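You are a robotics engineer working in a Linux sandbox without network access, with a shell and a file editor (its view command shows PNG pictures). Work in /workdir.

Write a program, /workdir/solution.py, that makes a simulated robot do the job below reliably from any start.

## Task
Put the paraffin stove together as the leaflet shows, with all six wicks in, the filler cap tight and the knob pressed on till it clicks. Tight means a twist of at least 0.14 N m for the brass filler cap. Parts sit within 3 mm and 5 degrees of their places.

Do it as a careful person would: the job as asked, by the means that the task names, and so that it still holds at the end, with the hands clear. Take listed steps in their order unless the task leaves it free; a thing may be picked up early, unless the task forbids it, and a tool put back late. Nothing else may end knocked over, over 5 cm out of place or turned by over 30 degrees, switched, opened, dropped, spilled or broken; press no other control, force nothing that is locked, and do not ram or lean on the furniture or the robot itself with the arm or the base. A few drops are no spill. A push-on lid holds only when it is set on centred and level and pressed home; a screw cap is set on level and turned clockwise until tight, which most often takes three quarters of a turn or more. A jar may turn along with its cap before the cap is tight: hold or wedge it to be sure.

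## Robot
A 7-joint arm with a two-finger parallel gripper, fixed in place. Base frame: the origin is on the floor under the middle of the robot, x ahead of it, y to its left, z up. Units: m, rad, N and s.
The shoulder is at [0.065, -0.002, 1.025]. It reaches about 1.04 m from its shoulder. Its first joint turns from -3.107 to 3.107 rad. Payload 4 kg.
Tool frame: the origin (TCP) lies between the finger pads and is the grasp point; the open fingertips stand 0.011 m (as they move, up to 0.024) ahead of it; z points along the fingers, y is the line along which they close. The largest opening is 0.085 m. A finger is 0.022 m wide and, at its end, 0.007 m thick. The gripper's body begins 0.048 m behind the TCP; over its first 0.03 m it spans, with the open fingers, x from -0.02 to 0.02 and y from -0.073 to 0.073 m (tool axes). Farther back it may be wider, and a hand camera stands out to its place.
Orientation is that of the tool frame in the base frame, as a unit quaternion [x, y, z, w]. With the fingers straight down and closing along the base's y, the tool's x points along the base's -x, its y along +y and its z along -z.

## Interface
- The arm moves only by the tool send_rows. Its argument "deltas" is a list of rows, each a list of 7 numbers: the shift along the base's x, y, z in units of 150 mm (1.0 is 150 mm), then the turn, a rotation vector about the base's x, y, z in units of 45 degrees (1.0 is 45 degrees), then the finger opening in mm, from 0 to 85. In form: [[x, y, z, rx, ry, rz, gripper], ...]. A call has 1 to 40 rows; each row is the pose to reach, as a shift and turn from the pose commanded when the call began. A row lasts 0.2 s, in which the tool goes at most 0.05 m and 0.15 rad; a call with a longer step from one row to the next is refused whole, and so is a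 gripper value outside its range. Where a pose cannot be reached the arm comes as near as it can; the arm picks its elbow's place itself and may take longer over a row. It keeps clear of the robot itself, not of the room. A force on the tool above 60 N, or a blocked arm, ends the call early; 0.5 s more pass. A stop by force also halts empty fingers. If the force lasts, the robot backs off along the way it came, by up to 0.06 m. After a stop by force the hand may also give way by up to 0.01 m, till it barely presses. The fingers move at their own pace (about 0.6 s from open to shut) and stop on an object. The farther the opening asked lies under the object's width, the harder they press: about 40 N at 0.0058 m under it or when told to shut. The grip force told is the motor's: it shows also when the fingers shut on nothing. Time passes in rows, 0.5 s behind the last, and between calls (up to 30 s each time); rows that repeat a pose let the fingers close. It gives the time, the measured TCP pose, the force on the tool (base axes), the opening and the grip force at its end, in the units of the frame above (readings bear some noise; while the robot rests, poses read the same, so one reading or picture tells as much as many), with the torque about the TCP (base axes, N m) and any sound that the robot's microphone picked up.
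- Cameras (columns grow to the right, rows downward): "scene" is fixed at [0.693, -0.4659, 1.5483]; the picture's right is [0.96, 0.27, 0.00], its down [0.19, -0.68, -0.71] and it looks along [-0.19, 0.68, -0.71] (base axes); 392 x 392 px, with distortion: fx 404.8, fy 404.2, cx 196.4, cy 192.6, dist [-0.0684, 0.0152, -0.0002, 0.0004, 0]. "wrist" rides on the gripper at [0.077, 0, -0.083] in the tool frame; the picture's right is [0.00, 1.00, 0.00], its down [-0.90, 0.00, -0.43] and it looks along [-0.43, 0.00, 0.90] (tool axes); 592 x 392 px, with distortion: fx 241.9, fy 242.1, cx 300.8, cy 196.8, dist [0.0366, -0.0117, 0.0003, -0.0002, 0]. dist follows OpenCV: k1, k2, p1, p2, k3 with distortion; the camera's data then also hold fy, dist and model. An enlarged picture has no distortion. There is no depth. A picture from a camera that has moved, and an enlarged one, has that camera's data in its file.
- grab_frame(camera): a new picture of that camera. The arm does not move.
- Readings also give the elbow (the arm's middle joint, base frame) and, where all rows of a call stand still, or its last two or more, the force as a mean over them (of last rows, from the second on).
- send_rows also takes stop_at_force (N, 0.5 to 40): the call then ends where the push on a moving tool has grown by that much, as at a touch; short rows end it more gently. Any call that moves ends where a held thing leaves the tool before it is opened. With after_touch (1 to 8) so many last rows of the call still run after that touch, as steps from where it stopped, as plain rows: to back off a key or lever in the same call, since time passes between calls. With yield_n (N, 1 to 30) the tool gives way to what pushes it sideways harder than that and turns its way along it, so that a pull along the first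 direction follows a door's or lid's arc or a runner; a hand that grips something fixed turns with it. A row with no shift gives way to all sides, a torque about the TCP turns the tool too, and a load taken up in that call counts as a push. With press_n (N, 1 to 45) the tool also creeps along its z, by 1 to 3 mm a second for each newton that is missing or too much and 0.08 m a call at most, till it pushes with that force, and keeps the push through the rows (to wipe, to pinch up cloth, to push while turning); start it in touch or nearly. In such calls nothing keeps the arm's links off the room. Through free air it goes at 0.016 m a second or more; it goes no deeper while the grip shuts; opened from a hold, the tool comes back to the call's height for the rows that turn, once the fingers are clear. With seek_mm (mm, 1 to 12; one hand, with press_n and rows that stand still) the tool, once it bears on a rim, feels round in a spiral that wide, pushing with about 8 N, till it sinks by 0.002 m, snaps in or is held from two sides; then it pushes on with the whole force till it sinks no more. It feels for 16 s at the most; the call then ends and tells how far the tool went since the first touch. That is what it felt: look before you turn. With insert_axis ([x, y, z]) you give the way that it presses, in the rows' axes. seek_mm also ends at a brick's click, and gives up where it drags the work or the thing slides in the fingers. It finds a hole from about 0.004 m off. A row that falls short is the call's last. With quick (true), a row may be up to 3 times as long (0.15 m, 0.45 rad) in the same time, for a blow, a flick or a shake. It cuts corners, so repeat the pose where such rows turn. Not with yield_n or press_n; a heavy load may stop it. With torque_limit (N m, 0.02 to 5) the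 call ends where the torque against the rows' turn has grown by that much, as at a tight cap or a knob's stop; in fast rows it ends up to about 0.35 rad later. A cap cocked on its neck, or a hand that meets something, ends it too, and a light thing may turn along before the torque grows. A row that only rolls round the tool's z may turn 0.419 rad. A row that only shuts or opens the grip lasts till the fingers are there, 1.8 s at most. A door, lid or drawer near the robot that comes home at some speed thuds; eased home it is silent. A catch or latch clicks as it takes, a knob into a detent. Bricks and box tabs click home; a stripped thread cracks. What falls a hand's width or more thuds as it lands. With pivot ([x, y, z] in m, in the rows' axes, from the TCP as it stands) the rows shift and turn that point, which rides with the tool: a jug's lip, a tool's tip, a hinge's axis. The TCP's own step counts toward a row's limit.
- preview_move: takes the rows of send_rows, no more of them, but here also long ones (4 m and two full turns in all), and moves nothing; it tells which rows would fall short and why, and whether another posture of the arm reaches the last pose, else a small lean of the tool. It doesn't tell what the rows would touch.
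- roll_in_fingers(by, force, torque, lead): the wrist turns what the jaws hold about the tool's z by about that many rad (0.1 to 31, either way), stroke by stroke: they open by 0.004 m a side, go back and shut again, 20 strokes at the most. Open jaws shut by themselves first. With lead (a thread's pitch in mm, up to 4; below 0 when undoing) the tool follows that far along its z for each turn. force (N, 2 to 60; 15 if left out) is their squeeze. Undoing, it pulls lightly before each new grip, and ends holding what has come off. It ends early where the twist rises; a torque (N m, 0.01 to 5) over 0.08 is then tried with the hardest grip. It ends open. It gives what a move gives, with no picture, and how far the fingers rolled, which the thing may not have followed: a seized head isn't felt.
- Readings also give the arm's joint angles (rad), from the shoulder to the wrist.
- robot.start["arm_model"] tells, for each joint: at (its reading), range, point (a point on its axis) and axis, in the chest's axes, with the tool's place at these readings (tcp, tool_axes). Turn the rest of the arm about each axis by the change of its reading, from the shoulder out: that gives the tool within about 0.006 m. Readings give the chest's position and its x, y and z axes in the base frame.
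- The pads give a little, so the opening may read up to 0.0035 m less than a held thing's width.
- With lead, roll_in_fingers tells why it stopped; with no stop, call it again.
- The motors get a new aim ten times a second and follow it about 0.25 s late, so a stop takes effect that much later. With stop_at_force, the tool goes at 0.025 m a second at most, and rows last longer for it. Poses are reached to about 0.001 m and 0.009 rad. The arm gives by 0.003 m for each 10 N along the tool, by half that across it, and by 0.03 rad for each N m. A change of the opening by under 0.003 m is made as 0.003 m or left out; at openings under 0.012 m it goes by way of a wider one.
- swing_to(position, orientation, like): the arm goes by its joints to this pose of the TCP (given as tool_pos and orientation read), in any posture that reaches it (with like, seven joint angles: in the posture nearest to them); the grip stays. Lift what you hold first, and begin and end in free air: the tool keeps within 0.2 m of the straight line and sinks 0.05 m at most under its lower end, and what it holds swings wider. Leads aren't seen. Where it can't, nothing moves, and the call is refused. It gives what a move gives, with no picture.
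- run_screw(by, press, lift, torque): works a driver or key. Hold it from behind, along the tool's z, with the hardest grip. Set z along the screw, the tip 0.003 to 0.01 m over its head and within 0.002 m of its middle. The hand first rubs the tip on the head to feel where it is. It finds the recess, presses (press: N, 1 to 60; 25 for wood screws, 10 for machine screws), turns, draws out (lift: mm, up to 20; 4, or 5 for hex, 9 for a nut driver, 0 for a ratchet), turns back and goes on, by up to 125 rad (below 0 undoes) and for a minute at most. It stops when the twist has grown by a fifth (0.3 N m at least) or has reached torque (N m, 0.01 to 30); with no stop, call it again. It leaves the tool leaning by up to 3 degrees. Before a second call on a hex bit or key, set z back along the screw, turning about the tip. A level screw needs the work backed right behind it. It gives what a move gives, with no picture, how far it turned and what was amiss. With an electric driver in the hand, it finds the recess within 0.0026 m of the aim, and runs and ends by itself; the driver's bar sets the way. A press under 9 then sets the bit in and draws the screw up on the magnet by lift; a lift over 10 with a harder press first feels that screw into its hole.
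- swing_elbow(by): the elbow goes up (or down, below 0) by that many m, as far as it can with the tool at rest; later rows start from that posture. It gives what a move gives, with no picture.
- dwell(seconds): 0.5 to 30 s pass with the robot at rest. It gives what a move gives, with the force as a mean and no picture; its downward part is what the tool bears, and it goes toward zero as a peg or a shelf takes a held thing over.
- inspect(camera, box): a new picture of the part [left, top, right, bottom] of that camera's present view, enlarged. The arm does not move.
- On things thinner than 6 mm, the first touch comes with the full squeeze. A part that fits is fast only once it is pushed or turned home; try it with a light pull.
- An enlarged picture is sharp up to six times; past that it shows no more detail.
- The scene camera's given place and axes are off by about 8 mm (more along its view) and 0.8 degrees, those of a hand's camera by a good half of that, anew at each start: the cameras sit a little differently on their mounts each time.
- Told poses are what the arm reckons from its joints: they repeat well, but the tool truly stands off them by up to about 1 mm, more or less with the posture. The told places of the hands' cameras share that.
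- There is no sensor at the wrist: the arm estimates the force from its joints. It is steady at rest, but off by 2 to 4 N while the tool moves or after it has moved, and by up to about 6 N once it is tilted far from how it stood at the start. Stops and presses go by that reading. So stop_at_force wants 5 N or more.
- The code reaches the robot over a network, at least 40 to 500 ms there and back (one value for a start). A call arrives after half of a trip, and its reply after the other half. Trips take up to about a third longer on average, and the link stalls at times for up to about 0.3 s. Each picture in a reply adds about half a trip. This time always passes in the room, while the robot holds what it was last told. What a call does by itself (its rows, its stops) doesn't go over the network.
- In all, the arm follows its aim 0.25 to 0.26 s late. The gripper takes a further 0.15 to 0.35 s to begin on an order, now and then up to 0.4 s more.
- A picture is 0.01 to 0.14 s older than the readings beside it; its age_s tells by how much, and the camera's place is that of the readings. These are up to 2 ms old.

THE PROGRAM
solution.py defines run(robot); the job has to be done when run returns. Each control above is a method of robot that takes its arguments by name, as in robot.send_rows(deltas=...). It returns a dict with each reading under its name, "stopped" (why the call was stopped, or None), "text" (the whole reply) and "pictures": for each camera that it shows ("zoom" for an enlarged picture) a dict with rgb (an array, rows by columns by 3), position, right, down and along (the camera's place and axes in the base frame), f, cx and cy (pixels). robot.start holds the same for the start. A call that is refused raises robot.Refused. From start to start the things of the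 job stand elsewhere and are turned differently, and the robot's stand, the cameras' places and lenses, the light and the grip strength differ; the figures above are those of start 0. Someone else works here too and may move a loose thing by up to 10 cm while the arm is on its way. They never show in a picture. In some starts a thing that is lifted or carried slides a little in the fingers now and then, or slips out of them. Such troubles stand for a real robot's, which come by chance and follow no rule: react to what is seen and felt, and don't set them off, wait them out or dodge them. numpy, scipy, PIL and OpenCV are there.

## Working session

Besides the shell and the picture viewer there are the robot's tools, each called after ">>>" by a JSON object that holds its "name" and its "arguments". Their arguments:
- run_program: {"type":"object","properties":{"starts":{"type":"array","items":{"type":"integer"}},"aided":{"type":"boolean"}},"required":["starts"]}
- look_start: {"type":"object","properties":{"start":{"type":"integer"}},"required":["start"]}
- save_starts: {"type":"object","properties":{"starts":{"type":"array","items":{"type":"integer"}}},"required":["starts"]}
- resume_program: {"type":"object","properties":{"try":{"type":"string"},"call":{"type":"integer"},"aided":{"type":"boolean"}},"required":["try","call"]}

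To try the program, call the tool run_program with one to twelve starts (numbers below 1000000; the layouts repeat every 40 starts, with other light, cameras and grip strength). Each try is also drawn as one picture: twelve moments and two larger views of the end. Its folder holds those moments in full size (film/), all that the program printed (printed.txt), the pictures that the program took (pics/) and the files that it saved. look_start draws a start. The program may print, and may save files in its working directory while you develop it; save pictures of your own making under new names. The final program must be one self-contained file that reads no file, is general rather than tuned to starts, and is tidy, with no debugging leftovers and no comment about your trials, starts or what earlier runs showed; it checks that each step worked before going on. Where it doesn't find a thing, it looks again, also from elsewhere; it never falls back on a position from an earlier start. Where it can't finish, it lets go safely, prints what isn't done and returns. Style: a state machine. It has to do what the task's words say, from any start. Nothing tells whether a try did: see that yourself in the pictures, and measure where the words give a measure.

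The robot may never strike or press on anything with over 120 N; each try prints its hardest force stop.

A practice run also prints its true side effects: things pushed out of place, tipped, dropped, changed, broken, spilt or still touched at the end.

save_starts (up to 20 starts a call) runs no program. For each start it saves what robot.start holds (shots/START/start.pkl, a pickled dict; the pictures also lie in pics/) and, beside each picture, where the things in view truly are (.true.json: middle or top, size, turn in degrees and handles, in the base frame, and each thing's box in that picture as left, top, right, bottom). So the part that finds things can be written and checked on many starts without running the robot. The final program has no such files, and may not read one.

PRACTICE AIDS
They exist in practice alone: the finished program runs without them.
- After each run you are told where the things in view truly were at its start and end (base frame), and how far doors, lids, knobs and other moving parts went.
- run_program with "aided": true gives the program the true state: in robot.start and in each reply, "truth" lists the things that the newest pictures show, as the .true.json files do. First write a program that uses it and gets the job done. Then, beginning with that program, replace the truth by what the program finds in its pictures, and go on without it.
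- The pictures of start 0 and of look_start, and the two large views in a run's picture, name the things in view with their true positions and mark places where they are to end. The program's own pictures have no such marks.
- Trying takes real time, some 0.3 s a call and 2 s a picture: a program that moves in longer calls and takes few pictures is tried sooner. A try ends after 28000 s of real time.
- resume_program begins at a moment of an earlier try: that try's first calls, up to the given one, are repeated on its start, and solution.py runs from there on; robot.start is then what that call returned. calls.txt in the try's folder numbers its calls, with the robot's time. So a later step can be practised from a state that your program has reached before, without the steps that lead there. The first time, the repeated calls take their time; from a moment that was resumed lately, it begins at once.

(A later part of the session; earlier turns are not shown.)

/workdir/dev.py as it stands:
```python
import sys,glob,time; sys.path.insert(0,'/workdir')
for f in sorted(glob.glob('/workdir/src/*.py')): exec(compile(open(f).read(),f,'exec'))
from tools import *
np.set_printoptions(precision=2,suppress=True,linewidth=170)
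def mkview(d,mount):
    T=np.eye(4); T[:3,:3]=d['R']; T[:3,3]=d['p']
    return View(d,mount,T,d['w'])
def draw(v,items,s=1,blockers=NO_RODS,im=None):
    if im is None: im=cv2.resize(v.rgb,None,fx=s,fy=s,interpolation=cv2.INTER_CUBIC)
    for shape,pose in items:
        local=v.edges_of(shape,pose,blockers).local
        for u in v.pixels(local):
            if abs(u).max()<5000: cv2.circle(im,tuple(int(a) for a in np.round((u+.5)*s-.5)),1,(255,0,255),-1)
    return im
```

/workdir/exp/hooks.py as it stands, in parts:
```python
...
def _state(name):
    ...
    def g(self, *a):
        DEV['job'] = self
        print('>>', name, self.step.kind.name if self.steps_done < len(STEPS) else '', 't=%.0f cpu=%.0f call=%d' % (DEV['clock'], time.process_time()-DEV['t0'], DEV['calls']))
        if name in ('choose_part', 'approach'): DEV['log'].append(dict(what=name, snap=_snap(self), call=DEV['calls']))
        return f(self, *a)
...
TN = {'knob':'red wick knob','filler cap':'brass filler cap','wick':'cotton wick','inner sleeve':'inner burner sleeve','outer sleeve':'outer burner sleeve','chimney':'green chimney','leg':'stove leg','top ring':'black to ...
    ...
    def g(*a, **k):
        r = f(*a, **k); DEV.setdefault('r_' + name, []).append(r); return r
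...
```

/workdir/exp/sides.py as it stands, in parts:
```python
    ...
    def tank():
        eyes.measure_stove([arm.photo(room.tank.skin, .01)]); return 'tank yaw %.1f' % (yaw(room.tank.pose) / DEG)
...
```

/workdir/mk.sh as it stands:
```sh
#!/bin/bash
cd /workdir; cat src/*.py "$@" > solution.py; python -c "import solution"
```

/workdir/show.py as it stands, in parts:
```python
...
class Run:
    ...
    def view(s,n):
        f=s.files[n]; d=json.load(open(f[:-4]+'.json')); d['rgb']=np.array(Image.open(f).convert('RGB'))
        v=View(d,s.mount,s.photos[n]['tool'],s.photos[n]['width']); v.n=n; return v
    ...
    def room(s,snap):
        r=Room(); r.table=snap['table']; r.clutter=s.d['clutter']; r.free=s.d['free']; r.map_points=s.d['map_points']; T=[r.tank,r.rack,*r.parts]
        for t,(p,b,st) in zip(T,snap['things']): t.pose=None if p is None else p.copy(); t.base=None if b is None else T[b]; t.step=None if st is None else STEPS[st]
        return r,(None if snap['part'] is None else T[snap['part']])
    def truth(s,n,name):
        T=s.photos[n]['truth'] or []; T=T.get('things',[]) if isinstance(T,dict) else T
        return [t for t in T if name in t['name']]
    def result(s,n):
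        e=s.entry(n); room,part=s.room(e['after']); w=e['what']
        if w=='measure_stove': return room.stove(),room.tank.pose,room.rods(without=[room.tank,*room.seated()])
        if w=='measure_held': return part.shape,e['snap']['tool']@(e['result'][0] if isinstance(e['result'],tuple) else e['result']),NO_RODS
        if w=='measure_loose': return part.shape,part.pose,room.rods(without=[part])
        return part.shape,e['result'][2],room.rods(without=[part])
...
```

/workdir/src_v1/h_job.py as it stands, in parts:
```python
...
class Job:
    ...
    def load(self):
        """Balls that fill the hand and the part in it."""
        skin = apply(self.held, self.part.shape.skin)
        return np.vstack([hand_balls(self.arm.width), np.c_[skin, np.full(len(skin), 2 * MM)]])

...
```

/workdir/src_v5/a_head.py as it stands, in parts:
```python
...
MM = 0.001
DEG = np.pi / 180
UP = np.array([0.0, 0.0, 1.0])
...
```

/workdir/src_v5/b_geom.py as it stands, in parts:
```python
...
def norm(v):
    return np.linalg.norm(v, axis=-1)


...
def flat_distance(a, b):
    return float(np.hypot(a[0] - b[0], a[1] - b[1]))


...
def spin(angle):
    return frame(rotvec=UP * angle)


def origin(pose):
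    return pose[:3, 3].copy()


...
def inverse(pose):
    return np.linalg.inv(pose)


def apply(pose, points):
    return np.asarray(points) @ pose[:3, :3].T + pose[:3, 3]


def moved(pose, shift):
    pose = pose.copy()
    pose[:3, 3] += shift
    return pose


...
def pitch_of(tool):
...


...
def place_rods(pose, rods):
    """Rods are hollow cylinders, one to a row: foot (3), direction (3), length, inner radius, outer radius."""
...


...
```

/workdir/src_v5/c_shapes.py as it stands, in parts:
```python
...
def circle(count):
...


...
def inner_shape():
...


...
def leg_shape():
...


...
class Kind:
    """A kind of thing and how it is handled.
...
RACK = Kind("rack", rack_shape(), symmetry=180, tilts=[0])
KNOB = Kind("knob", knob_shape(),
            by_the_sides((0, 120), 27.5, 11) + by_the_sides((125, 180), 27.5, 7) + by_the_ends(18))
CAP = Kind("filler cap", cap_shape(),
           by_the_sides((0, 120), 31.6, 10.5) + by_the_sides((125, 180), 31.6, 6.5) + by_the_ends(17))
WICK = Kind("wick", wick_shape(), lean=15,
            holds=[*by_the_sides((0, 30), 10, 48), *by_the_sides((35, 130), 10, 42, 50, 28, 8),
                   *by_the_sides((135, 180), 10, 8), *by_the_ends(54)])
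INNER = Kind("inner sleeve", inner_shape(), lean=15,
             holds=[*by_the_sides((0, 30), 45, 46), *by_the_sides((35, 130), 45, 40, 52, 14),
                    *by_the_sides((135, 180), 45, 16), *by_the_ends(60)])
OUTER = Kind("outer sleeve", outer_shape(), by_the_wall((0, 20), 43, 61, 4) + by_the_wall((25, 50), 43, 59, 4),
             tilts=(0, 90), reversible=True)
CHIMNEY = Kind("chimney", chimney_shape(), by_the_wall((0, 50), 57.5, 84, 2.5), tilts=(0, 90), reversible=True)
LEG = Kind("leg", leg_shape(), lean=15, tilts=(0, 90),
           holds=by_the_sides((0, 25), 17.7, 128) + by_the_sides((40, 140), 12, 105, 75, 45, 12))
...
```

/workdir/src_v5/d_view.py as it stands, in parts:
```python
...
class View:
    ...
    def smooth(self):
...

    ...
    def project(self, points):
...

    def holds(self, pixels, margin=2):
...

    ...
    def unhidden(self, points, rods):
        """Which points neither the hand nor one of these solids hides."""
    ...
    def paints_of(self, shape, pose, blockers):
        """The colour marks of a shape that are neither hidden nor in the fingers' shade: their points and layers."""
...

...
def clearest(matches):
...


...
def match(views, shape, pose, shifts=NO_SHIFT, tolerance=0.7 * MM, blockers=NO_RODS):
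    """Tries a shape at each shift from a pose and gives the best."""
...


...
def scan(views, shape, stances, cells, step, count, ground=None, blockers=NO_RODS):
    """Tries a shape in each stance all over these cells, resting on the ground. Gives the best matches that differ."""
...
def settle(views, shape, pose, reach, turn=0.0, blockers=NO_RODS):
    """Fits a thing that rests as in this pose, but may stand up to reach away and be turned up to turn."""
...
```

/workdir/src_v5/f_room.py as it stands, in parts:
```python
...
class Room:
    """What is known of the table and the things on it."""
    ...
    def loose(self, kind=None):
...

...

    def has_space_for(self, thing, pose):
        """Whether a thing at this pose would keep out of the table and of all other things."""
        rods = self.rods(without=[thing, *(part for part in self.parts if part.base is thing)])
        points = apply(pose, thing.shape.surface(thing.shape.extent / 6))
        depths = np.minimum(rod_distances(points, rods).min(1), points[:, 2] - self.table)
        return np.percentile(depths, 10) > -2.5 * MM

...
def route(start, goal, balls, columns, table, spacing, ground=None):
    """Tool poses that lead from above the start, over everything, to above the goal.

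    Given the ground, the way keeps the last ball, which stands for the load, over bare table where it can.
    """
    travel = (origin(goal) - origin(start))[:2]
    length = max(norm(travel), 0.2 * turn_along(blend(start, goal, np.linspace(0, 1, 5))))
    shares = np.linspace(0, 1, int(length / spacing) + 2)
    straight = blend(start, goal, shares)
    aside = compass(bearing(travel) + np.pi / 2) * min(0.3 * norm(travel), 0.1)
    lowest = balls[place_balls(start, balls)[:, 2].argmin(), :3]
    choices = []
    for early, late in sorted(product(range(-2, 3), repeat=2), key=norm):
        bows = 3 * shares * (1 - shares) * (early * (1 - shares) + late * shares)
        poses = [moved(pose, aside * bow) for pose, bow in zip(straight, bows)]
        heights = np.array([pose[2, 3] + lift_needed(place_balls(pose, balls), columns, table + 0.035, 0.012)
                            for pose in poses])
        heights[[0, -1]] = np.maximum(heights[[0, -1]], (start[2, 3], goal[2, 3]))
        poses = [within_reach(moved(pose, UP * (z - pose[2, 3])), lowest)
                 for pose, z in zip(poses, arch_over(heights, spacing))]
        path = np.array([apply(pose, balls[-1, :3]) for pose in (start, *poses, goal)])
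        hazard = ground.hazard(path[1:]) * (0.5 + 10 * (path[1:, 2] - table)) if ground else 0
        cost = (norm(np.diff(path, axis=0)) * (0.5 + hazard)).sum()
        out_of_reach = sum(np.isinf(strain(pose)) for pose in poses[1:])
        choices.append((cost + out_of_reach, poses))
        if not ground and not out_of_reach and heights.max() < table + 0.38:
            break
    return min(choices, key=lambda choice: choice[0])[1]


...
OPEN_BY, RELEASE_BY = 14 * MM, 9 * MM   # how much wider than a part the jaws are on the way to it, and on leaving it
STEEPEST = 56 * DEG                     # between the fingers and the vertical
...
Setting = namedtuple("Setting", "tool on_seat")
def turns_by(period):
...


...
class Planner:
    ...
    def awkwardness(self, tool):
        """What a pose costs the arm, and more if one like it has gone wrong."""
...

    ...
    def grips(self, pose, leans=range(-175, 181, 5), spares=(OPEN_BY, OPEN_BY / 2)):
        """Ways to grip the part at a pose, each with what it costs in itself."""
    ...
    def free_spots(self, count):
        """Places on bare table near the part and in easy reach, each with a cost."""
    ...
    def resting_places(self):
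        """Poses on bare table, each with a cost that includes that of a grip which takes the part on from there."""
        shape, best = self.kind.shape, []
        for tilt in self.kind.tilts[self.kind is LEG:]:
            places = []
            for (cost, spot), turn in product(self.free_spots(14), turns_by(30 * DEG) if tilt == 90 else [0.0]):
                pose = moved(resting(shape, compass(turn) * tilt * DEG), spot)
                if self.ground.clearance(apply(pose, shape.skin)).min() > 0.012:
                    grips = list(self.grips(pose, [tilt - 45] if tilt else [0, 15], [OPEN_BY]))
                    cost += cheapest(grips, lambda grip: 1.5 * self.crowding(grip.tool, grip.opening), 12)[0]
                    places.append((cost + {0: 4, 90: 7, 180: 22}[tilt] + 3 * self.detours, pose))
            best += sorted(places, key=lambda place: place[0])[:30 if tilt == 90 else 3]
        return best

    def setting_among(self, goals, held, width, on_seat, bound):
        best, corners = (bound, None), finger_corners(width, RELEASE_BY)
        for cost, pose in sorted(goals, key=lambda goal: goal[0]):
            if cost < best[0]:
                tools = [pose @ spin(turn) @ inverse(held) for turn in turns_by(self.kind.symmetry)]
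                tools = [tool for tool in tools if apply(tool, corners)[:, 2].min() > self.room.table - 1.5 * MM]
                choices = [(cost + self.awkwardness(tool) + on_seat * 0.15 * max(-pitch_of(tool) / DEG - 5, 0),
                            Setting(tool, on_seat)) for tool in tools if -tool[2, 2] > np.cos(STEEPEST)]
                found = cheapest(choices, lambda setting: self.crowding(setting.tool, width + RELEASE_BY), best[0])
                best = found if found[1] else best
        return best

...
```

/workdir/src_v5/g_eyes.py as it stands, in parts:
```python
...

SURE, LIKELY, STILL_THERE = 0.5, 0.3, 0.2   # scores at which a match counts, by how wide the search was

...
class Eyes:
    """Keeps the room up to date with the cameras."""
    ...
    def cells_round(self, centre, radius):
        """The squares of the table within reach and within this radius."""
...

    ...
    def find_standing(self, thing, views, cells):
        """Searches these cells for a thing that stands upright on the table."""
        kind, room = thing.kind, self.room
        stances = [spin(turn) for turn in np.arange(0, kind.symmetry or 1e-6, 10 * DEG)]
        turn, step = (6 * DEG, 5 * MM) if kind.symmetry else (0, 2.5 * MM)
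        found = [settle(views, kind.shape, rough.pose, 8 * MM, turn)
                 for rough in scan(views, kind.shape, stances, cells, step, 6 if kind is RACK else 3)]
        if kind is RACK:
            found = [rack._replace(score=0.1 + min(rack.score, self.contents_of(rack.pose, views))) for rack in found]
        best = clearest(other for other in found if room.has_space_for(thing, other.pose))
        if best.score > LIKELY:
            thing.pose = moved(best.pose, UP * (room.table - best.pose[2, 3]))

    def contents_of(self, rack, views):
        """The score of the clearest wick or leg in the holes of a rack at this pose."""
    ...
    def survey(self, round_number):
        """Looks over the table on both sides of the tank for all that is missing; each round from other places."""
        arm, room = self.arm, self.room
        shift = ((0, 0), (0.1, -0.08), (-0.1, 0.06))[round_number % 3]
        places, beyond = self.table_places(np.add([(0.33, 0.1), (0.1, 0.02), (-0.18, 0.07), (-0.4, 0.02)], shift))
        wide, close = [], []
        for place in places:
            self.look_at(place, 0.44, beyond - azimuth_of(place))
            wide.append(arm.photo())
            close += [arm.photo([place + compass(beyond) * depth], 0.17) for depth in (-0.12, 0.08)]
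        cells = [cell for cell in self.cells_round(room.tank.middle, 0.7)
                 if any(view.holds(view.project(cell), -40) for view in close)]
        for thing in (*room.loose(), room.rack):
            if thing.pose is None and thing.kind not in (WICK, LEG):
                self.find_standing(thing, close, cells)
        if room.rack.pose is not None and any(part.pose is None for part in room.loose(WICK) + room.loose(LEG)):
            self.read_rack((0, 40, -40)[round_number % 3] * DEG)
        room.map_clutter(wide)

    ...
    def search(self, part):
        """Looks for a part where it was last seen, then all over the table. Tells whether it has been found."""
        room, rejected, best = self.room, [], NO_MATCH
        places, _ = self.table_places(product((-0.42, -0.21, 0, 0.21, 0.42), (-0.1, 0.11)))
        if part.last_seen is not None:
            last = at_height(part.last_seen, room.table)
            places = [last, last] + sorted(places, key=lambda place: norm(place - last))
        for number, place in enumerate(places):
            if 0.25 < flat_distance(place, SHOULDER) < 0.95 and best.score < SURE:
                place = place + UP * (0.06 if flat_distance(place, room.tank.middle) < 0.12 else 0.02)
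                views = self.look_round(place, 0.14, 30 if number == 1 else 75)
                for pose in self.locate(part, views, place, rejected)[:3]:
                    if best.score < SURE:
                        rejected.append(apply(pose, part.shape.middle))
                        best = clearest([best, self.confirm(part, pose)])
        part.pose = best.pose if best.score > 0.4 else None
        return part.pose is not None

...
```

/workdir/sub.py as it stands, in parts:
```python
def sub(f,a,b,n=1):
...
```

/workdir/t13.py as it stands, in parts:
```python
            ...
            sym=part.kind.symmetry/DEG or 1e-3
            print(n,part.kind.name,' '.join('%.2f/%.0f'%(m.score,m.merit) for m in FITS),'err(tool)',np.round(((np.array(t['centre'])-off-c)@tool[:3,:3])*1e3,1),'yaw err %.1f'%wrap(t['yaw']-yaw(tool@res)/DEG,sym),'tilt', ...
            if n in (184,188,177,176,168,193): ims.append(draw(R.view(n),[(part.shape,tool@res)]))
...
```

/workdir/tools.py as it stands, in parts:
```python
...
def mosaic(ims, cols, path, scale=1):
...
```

View /workdir/tmp/show.png

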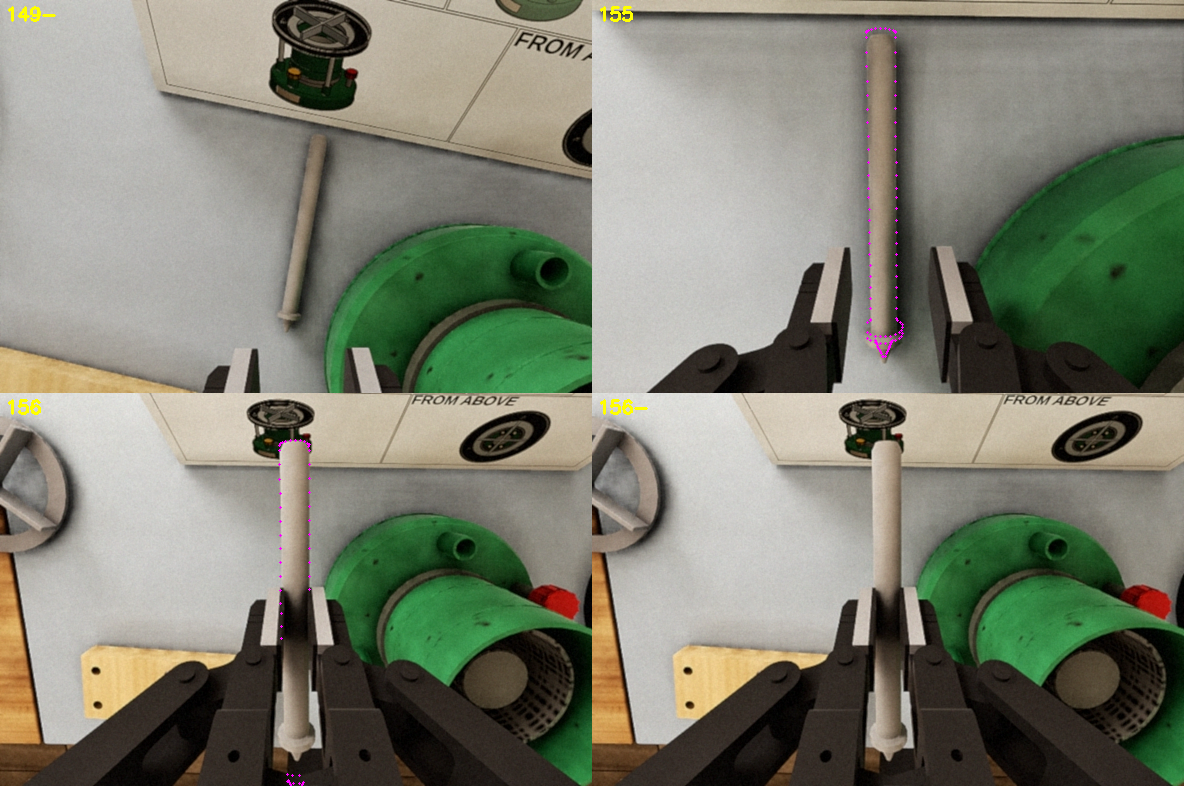

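```bash
cd /workdir && cat sub.py && cat > tmp/p1.py <<'EOF'
from sub import sub
sub('g_', '''        found = [settle(views, kind.shape, rough.pose, 8 * MM, turn)
                 for rough in scan(views, kind.shape, stances, cells, step, 6 if kind is RACK else 3)]
        if kind is RACK:
            found = [rack._replace(score=0.1 + min(rack.score, self.contents_of(rack.pose, views))) for rack in found]
        best = clearest(other for other in found if room.has_space_for(thing, other.pose))
        if best.score > LIKELY:
''', '''        rough = [other.pose for other in scan(views, kind.shape, stances, cells, step, 20)]
        found = [settle(views, kind.shape, pose, 8 * MM, turn)
                 for pose in [pose for pose in rough if room.has_space_for(thing, pose, 6 * MM)][:8]]
        if kind is RACK:
            found = [rack._replace(score=0.2 + min(rack.score, self.contents_of(rack.pose, views))) for rack in found]
        best = clearest(other for other in found if room.has_space_for(thing, other.pose))
        if best.score > CLEAR:
''')
sub('g_', 'SURE, LIKELY, STILL_THERE = 0.5, 0.3, 0.2   # scores at which a match counts, by how wide the search was',
 'SURE, CLEAR, LIKELY, STILL_THERE = 0.5, 0.4, 0.3, 0.2   # scores at which a match counts, by how wide the search was')
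sub('g_', 'best.score > 0.4 else None', 'best.score > CLEAR else None')
sub('g_', 'for thing in (*room.loose(), room.rack):', 'for thing in sorted([*room.loose(), room.rack], key=lambda other: -other.shape.extent):')
sub('f_', 'def has_space_for(self, thing, pose):', 'def has_space_for(self, thing, pose, slack=2.5 * MM):')
sub('f_', 'np.percentile(depths, 10) > -2.5 * MM', 'np.percentile(depths, 10) > -slack')
sub('c_', 'LEG = Kind("leg", leg_shape(), lean=15, tilts=(0, 90),', 'LEG = Kind("leg", leg_shape(), lean=15, tilts=(0, 88.7),')
sub('f_', '''            places = []
            for (cost, spot), turn in product(self.free_spots(14), turns_by(30 * DEG) if tilt == 90 else [0.0]):''',
'''            places, quarters = [], round(tilt / 90)
            for (cost, spot), turn in product(self.free_spots(14), turns_by(30 * DEG) if quarters == 1 else [0.0]):''')
sub('f_', 'grips = list(self.grips(pose, [tilt - 45] if tilt else [0, 15], [OPEN_BY]))', 'grips = list(self.grips(pose, ([0, 15], [45], [135])[quarters], [OPEN_BY]))')
sub('f_', 'cost + {0: 4, 90: 7, 180: 22}[tilt] + 3', 'cost + (4, 7, 22)[quarters] + 3')
sub('f_', '[:30 if tilt == 90 else 3]', '[:30 if quarters == 1 else 3]')
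sub('f_', '''                tools = [pose @ spin(turn) @ inverse(held) for turn in turns_by(self.kind.symmetry)]
                tools = [tool for tool in tools if apply(tool, corners)[:, 2].min() > self.room.table - 1.5 * MM]
                choices = [(cost + self.awkwardness(tool) + on_seat * 0.15 * max(-pitch_of(tool) / DEG - 5, 0),
                            Setting(tool, on_seat)) for tool in tools if -tool[2, 2] > np.cos(STEEPEST)]
''', '''                choices = []
                for tool in [pose @ spin(turn) @ inverse(held) for turn in turns_by(self.kind.symmetry)]:
                    if -tool[2, 2] > np.cos(STEEPEST):
                        fall = max(self.room.table - 1.5 * MM - apply(tool, corners)[:, 2].min(), 0)
                        tool, backward = moved(tool, UP * fall), on_seat * max(-pitch_of(tool) / DEG - 5, 0)
                        choices.append((cost + self.awkwardness(tool) + fall / MM + 0.15 * backward,
                                        Setting(tool, on_seat)))
''')
EOF
python tmp/p1.py 2>&1 || PYTHONPATH=$PYTHONPATH:/workdir python tmp/p1.py; grep -n "tilts" src/*.py | cut -c1-170; cat t29.py
```

```text
def sub(f,a,b,n=1):
    f=f if '/' in f else [x for x in __import__('glob').glob('/workdir/src/*.py') if x.split('/')[-1].startswith(f)][0]
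    s=open(f).read(); assert a in s,(f,a); open(f,'w').write(s.replace(a,b) if n==0 else s.replace(a,b,n))
src/c_shapes.py:276:    tilts: the angles (degrees) between its axis and the vertical at which it rests on a bare table.
src/c_shapes.py:280:    def __init__(self, name, shape, holds=(), symmetry=0, lean=10, grip_turn=15, tilts=(0, 90, 180), reversible=False):
src/c_shapes.py:281:        self.name, self.shape, self.holds, self.tilts, self.reversible = name, shape, holds, tilts, reversible
src/c_shapes.py:285:TANK = Kind("tank", tank_shape(), symmetry=360, tilts=[0])
src/c_shapes.py:286:RACK = Kind("rack", rack_shape(), symmetry=180, tilts=[0])
src/c_shapes.py:298:             tilts=(0, 90), reversible=True)
src/c_shapes.py:299:CHIMNEY = Kind("chimney", chimney_shape(), by_the_wall((0, 50), 57.5, 84, 2.5), tilts=(0, 90), reversible=True)
src/c_shapes.py:300:LEG = Kind("leg", leg_shape(), lean=15, tilts=(0, 88.7),
src/c_shapes.py:302:RING = Kind("top ring", ring_shape(), symmetry=120, lean=0, tilts=[0],
src/c_shapes.py:305:PAN = Kind("pan support", pan_shape(), symmetry=90, lean=25, grip_turn=90, tilts=[0],
src/f_room.py:383:        for tilt in self.kind.tilts[self.kind is LEG:]:
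src/g_eyes.py:15:    tilts = np.multiply(kind.tilts, DEG)
src/g_eyes.py:17:        tilts = [tilt for tilt in np.arange(angle, max(tilts.max(), 88 * DEG), angle)
src/g_eyes.py:18:                 if abs(tilts - tilt).min() > angle / 2]
src/g_eyes.py:21:            for tilt in tilts for direction in circle(int(2 * np.pi * np.sin(tilt) / angle) + 1) for turn in spins]
src/g_eyes.py:26:    for tilt in np.multiply(kind.tilts, DEG):
"""replays the planner at each approach that follows a located part: run:view,..."""
from show import *
def txt(t): return 'rel %.0f pitch %.0f roll %.0f' % (wrap(heading_of(t)-azimuth_of(origin(t)))/DEG, pitch_of(t)/DEG, np.arcsin(t[2,1])/DEG)
def cases(args):
    for a in args:
        run,ns=a.split(':'); R=Run(run)
        for n in ns.split(','):
            i=[k for k,e in enumerate(R.log) if int(n) in e.get('views',())][-1]
            for e in R.log[i:]:
                if e['what']=='approach': yield run[-2:]+':'+n,R,e; break
def chain(room,part,step,verbose=True):
    out=[]; t0=time.time()
    for d in range(5):
        P=Planner(room,part,step,[],d); c,g=P.best_grip()
        if g is None:
            out.append('NONE')
            t=P.best_shove(); out.append('shove %s %s'%(txt(t[0]),(origin(t[1])-origin(t[0]))*1e3) if t else 'NO SHOVE')
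            if verbose and not t:
                G=list(P.grips(part.pose)); rows=sorted([(P.crowding(g.tool,g.opening)+min(c,99),c,k) for k,(c,g) in enumerate(G)])
                out.append('%d grips'%len(G)); out+=['\n      %s %s %s'%(np.round(r[:2],1),G[r[2]][1].family,txt(G[r[2]][1].tool)) for r in rows[:2]]
            break
        sc,s=P.best_setting(g.held,g.width); part.pose=s.tool@g.held
        out.append('[%d h%d c%.0f%s>%s]'%(g.family[0],g.family[1],P.crowding(g.tool,g.opening),'n'*(g.opening<g.width+.01),'SEAT%.0f'%sc if s.on_seat else 't%.0f'%(tilt_of(part.pose)/DEG)))
        if s.on_seat: break
    return ' '.join(out)+' %.0fs'%(time.time()-t0)
if __name__=='__main__':
  for name,R,e in cases(sys.argv[1:]):
    room,part=R.room(e['snap']); step=STEPS[e['snap']['done']]
    print(name,part.kind.name,'d %.2f tilt %.0f'%(flat_distance(part.middle,SHOULDER),tilt_of(part.pose)/DEG),chain(room,part,step))
```

```bash
cd /workdir && ./mk.sh exp/hooks.py && python t29.py 025_start14:152 && cat > t39.py <<'EOF'
"""replays the survey's find_standing: runs..."""
from t13 import *
def truth_start(R):
    T={}
    for n in range(0,19):
        for t in R.truth(n,''): T.setdefault(t['name'],np.array(t['centre']))
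    return T
TN['rack']='wick block'
C=dev.clearest; got=[]
def cl(ms): ms=list(ms); got[:]=ms; return C(ms)
dev.clearest=cl
for run in sys.argv[1:]:
    R=Run(run); e=[e for e in R.log if e['what']=='choose_part'][0]; room0,_=R.room(e['snap']); T=truth_start(R)
    room=Room(); room.table=room0.table; room.tank.pose=room0.tank.pose; eyes=Eyes(None,room)
    close=[R.view(n) for n in (7,8,10,11,13,14,16,17)]
    cells=[c for c in eyes.cells_round(room.tank.middle,.7) if any(v.holds(v.project(c),-40) for v in close)]
    out=[]; t0=time.time()
    for thing in sorted([*room.loose(), room.rack], key=lambda other: -other.shape.extent):
        kind=thing.kind
        if kind in (WICK,LEG): continue
        eyes.find_standing(thing,close,cells)
        if thing.pose is None: out.append(kind.name[:5]+' NONE '+str([round(g.score,2) for g in got])); continue
        t=T.get(TN[kind.name]); best=C(got); rest=[g.score for g in got if flat_distance(origin(g.pose),origin(best.pose))>.02]
        out.append(kind.name[:5]+' %s%.2f#%d/%.2f'%('?' if t is None else '' if flat_distance(thing.middle,t)<.006 else 'WRONG',best.score,got.index(best) if 0 else [g is best for g in got].index(True),max(rest,default=0)))
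    print(run[:3],run[9:],' | '.join(out),'%.0fs'%(time.time()-t0),flush=True)
EOF
(python t39.py 025_start11 025_start10 025_start13 021_start0 021_start1 021_start3 021_start4 & python t39.py 025_start12 025_start9 025_start14 021_start5 021_start6 021_start7 021_start8; wait)
```

```text
14:152 leg d 0.65 tilt 90 [-75 h2 c0>t89] [45 h1 c0>SEAT7] 8s
025 11 rack ?0.62#0/0.50 | top r 0.75#0/0.00 | chimn 0.78#0/0.19 | pan s 0.77#0/0.14 | outer 0.56#2/0.30 | inner 0.55#0/0.26 | fille 0.70#0/0.24 | knob ?0.63#0/0.20 89s
025 12 rack ?0.58#3/0.41 | top r 0.81#0/0.00 | chimn 0.75#0/0.17 | pan s 0.76#0/0.21 | outer 0.61#0/0.28 | inner 0.64#0/0.54 | fille 0.77#0/0.25 | knob ?0.69#0/0.22 90s
025 10 rack ?0.66#1/0.44 | top r 0.80#0/0.00 | chimn 0.66#0/0.17 | pan s 0.79#0/0.14 | outer 0.65#1/0.37 | inner 0.72#0/0.34 | fille 0.80#0/0.25 | knob ?0.75#0/0.19 84s
025 9 rack ?0.63#0/0.52 | top r 0.84#0/0.11 | chimn 0.77#0/0.14 | pan s 0.78#0/0.15 | outer 0.69#0/0.32 | inner 0.65#0/0.26 | fille 0.79#0/0.22 | knob 0.67#0/0.17 88s
025 13 rack ?0.65#0/0.45 | top r 0.78#0/0.00 | chimn 0.75#0/0.15 | pan s 0.79#0/0.14 | outer 0.54#1/0.41 | inner 0.63#0/0.24 | fille 0.79#0/0.20 | knob ?0.71#0/0.19 91s
025 14 rack 0.68#0/0.39 | top r 0.80#3/0.00 | chimn 0.66#0/0.16 | pan s 0.78#0/0.16 | outer 0.59#1/0.23 | inner 0.60#0/0.29 | fille 0.72#0/0.31 | knob 0.73#0/0.17 98s
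021 0 rack ?0.65#0/0.37 | top r 0.77#2/0.09 | chimn 0.70#0/0.15 | pan s 0.76#0/0.24 | outer 0.54#0/0.39 | inner 0.56#0/0.25 | fille 0.78#0/0.24 | knob ?0.70#0/0.27 86s
021 5 rack ?0.64#0/0.39 | top r 0.88#0/0.10 | chimn 0.77#0/0.18 | pan s 0.82#0/0.24 | outer 0.66#1/0.43 | inner 0.70#0/0.36 | fille 0.82#0/0.24 | knob ?0.80#0/0.23 89s
021 1 rack ?0.59#0/0.41 | top r 0.73#0/0.00 | chimn 0.66#0/0.24 | pan s 0.84#1/0.24 | outer 0.51#0/0.35 | inner 0.59#0/0.31 | fille 0.79#0/0.25 | knob ?0.75#0/0.23 90s
021 6 rack ?0.67#0/0.56 | top r 0.85#1/0.10 | chimn 0.74#0/0.16 | pan s 0.83#0/0.15 | outer 0.57#0/0.42 | inner 0.69#0/0.33 | fille 0.80#0/0.22 | knob ?0.72#0/0.19 92s
021 3 rack ?0.65#0/0.45 | top r 0.85#0/0.00 | chimn 0.79#0/0.17 | pan s 0.80#0/0.27 | outer 0.62#0/0.36 | inner 0.63#0/0.27 | fille 0.79#0/0.19 | knob ?0.77#0/0.18 89s
021 7 rack ?0.66#0/0.41 | top r 0.82#0/0.00 | chimn 0.73#0/0.17 | pan s 0.80#0/0.25 | outer 0.54#0/0.39 | inner 0.67#0/0.22 | fille 0.61#0/0.31 | knob ?0.78#0/0.18 88s
Still running in the background as job /tmp/bash_jobs.1000/d1be99116bcf (pid 7625).
```

```bash
cd /workdir && sleep 100; cat /tmp/bash_jobs.1000/d1be99116bcf/stdout | tail -2; cat > t40.py <<'EOF'
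from t13 import *
run,name=sys.argv[1:3]
R=Run(run); e=[e for e in R.log if e['what']=='choose_part'][0]; room,_=R.room(e['snap']); eyes=Eyes(None,room)
close=[R.view(n) for n in (7,8,10,11,13,14,16,17)]
cells=[c for c in eyes.cells_round(room.tank.middle,.7) if any(v.holds(v.project(c),-40) for v in close)]
kind=[k for k in (INNER,OUTER,KNOB,CAP) if k.name.startswith(name)][0]
F=sorted([settle(close,kind.shape,r.pose,8*MM) for r in scan(close,kind.shape,[np.eye(4)],cells,2.5*MM,12)],key=lambda f:-f.score)[:4]
ims=[]
for f in F:
    v=min(close,key=lambda v:norm(v.project(origin(f.pose))-v.centre)); im=draw(v,[(kind.shape,f.pose)]); cv2.putText(im,'%.2f/%.0f'%f[:2],(5,25),0,.8,(255,255,0),2); ims.append(im)
mosaic(ims,2,'/workdir/tmp/show.png')
EOF
python t40.py 025_start12 inner
```

```text
021 4 rack ?0.63#0/0.38 | top r 0.74#0/0.09 | chimn 0.73#0/0.16 | pan s 0.74#0/0.14 | outer 0.54#0/0.29 | inner 0.61#0/0.26 | fille 0.72#0/0.19 | knob ?0.68#0/0.18 91s
021 8 rack ?0.65#0/0.41 | top r 0.86#0/0.13 | chimn 0.77#0/0.16 | pan s 0.87#0/0.21 | outer 0.60#0/0.24 | inner 0.58#0/0.29 | fille 0.73#0/0.29 | knob ?0.79#0/0.19 88s
```

View /workdir/tmp/show.png

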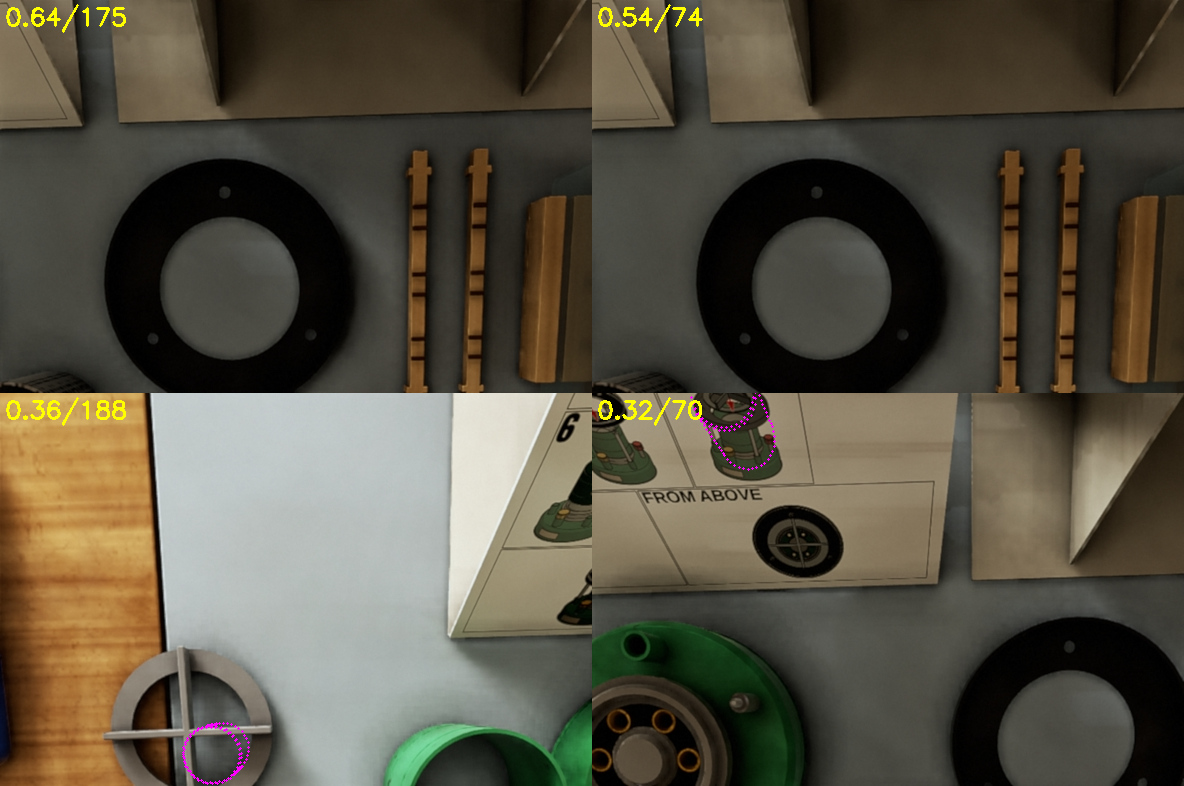

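```bash
cd /workdir && sed -i 's/v=min(close,key=lambda v:norm(v.project(origin(f.pose))-v.centre))/v=max(close,key=lambda v:match([v],kind.shape,f.pose).size)/' t40.py && python t40.py 025_start12 inner
```

```text
(no output)
```

View /workdir/tmp/show.png

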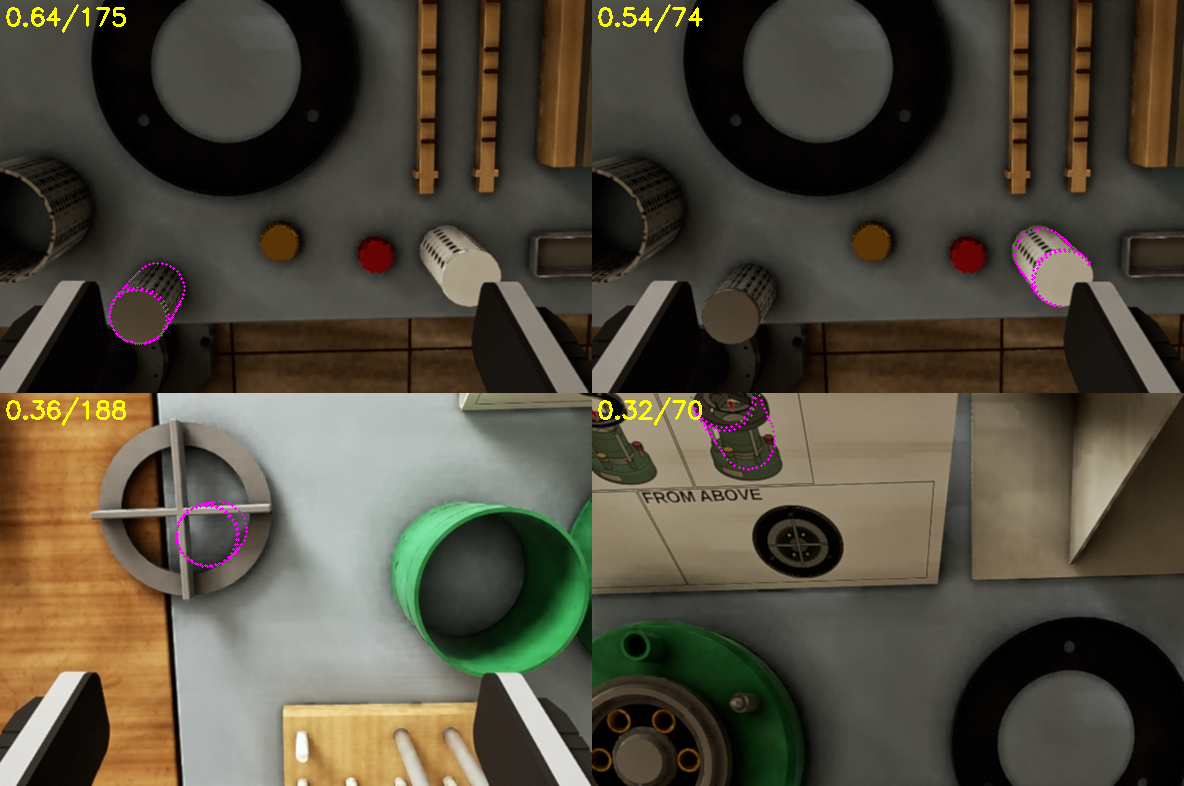

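```bash
cd /workdir && python - <<'EOF'
import json,glob,collections
c=collections.Counter()
for f in glob.glob('shots/*/pics/*scene*.true.json'):
    d=json.load(open(f)); T=d['things'] if isinstance(d,dict) else d
    for t in T: c[(t['name'],tuple(round(x,3) for x in sorted(t['size'])))]+=1
n=collections.Counter()
for (k,s),v in c.items(): n[k]+=v
for k,v in n.most_common(): print(k,v,[s for (kk,s) in c if kk==k][:2])
EOF
```

```text
cotton wick 117 [(0.01, 0.01, 0.054)]
stove leg 60 [(0.018, 0.018, 0.147)]
stove tank 20 [(0.1, 0.208, 0.208)]
inner burner sleeve 20 [(0.046, 0.046, 0.06)]
outer burner sleeve 20 [(0.07, 0.089, 0.089)]
green chimney 20 [(0.095, 0.118, 0.118)]
black top ring 20 [(0.017, 0.207, 0.21)]
pan support 20 [(0.031, 0.142, 0.142)]
brass filler cap 20 [(0.017, 0.032, 0.032)]
red wick knob 2 [(0.018, 0.028, 0.028)]
```

```bash
cd /workdir && cat > t41.py <<'EOF'
from t13 import *
ims=[]
sh=inner_shape(); sh.paints=sh.paints[:0]
for run in sys.argv[1:]:
    R=Run(run); e=[e for e in R.log if e['what']=='choose_part'][0]; room,_=R.room(e['snap']); eyes=Eyes(None,room)
    close=[R.view(n) for n in (13,14,16,17)]
    cells=[c for c in eyes.cells_round(room.tank.middle,.7) if any(v.holds(v.project(c),-40) for v in close)]
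    F=sorted([settle(close,sh,r.pose,8*MM) for r in scan(close,sh,[np.eye(4)],cells,2.5*MM,8)],key=lambda f:-f.score)[:2]
    out=[]
    for f in F:
        v=max(close,key=lambda v:match([v],sh,f.pose).size)
        def col(P):
            P=P[v.unhidden(P,place_rods(f.pose,sh.rods))]; u=v.project(P); u=u[v.holds(u)].astype(int); return np.median(v.smooth[u[:,1],u[:,0]],0)
        top=col(apply(f.pose,circle(12)*.012+UP*.0605)); tb=col(apply(f.pose,circle(24)*.045))
        u=v.project(apply(f.pose,sh.middle)).astype(int); im=cv2.copyMakeBorder(v.rgb,70,70,70,70,0)[u[1]:u[1]+140,u[0]:u[0]+140].copy(); ims.append(im)
        out.append('%.2f(%.2f) top %s table %s ratio %.2f'%(f.score,match(close,INNER.shape,f.pose).score,top.round(),tb.round(),top.sum()/tb.sum()))
    print(run[:3],run[9:],' | '.join(out),flush=True)
mosaic(ims,10,'/workdir/tmp/show.png')
EOF
python t41.py 025_start{9,10,11,12,13,14} 021_start{0,1,3,4,5,6,7,8} 024_start15
```

```text
025 9 0.44(0.65) top [94. 84. 71.] table [103. 108. 108.] ratio 0.78 | 0.34(0.10) top [238. 230. 218.] table [129. 136. 140.] ratio 1.69
025 10 0.49(0.72) top [87. 73. 52.] table [96. 94. 83.] ratio 0.78 | 0.39(0.17) top [215. 200. 176.] table [120. 117. 102.] ratio 1.75
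025 11 0.46(0.55) top [87. 77. 70.] table [102. 105. 107.] ratio 0.74 | 0.38(0.22) top [196. 192. 190.] table [ 91.  97. 105.] ratio 1.97
025 12 0.43(0.64) top [74. 62. 46.] table [61. 60. 54.] ratio 1.04 | 0.38(0.54) top [167. 156. 132.] table [65. 64. 58.] ratio 2.43
025 13 0.42(0.63) top [91. 77. 61.] table [78. 75. 70.] ratio 1.03 | 0.41(0.18) top [210. 199. 179.] table [97. 97. 92.] ratio 2.05
025 14 0.42(0.62) top [115.  94.  73.] table [111. 106.  97.] ratio 0.90 | 0.39(0.09) top [239. 227. 208.] table [134. 129. 118.] ratio 1.77
021 0 0.39(0.13) top [219. 211. 190.] table [106. 106.  97.] ratio 2.01 | 0.37(0.56) top [100.  89.  71.] table [91. 94. 83.] ratio 0.97
021 1 0.44(0.08) top [227. 217. 191.] table [100. 103.  94.] ratio 2.13 | 0.40(0.59) top [87. 76. 58.] table [80. 78. 68.] ratio 0.98
021 3 0.43(0.63) top [55. 46. 34.] table [53. 55. 50.] ratio 0.85 | 0.40(0.28) top [174. 159. 136.] table [72. 73. 67.] ratio 2.21
021 4 0.41(0.61) top [76. 63. 46.] table [76. 74. 66.] ratio 0.86 | 0.36(0.19) top [190. 176. 152.] table [88. 87. 80.] ratio 2.03
021 5 0.47(0.70) top [82. 68. 47.] table [82. 78. 66.] ratio 0.88 | 0.44(0.15) top [216. 204. 178.] table [98. 94. 82.] ratio 2.18
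021 6 0.46(0.69) top [81. 64. 46.] table [73. 67. 58.] ratio 0.97 | 0.40(0.11) top [221. 203. 179.] table [100.  94.  86.] ratio 2.15
021 7 0.45(0.67) top [69. 57. 43.] table [49. 47. 42.] ratio 1.22 | 0.40(0.20) top [192. 181. 160.] table [74. 73. 67.] ratio 2.49
021 8 0.39(0.58) top [84. 75. 58.] table [78. 80. 74.] ratio 0.93 | 0.38(0.19) top [200. 193. 174.] table [93. 96. 89.] ratio 2.04
024 15 0.43(0.64) top [92. 83. 69.] table [87. 90. 88.] ratio 0.92 | 0.41(0.08) top [233. 229. 215.] table [131. 139. 138.] ratio 1.66
```

View /workdir/tmp/show.png

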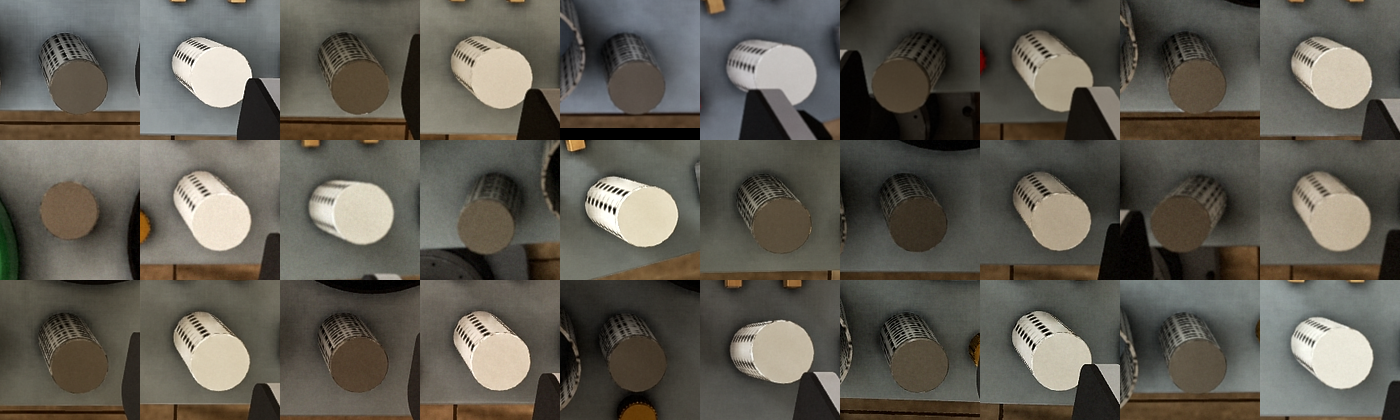

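```bash
cd /workdir && cat > t42.py <<'EOF'
from t13 import *
for run in sys.argv[1:]:
    R=Run(run); out=[]
    for e in R.log:
        if e['what'] in ('measure_loose','measure_held','measure_seated'):
            room,part=R.room(e['after'])
            if part.kind is not INNER: continue
            n=e['views'][0]; sh,p,b=R.result(n); v=R.view(n); P,_=v.paints_of(sh,p,b); u=v.project(apply(p,P)); u=u[v.holds(u)].astype(int)
            if len(u): out.append('%s%.0f'%(e['what'][8],np.percentile(v.smooth[u[:,1],u[:,0],0],80)))
    print(run[:3],run[9:],' '.join(out))
EOF
python t42.py 025_start{9,10,11,12,13,14} 021_start{0,1,3,4,5,6,7,8} 024_start{10,12,14,15}
```

```text
025 9 l82 l87 h106 h163 h159 s109
025 10 l83 l88 h113 h120 h116 s105
025 11 l80 l75 h83 h124 h122 s89
025 12 l61 l68 h113 h138 h150 s68
025 13 l72 l78 h87 h124 h107 s85
025 14 l117 l111 h135 h153 h145 h149 h141 h154 h177 h163 h152 s109
021 0 l89 l84 h136 h141 h145 s98
021 1 l68 l70 h120 h147 h125 s96
021 3 l49 l49 h73 h110 h114 s71
021 4 l80 l81 h99 h126 h111 s72
021 5 l78 l76 h98 h158 h158 s102
021 6 l62 l63 h94 h165 h137 s99
021 7 l59 l61 h96 h161 h171 s88
021 8 
024 10 l83 l88 l111 l99 h58
024 12 l55 l62 h123
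024 14 l119 l110 l118 l89 h94 l109 l109 h119 l108 l116 h72 h111 h104 h123 h108 h119 h114 h119 l100 l93 h119 h108 h122 h139 h150 h157 h136 h149 s122
024 15 l82 l76 l149 l99 l63 l128 l79 l105 l113 l145 l208 l118 l128 l198 l112 l76 l77 l142 l138 l65 l141 l105
```

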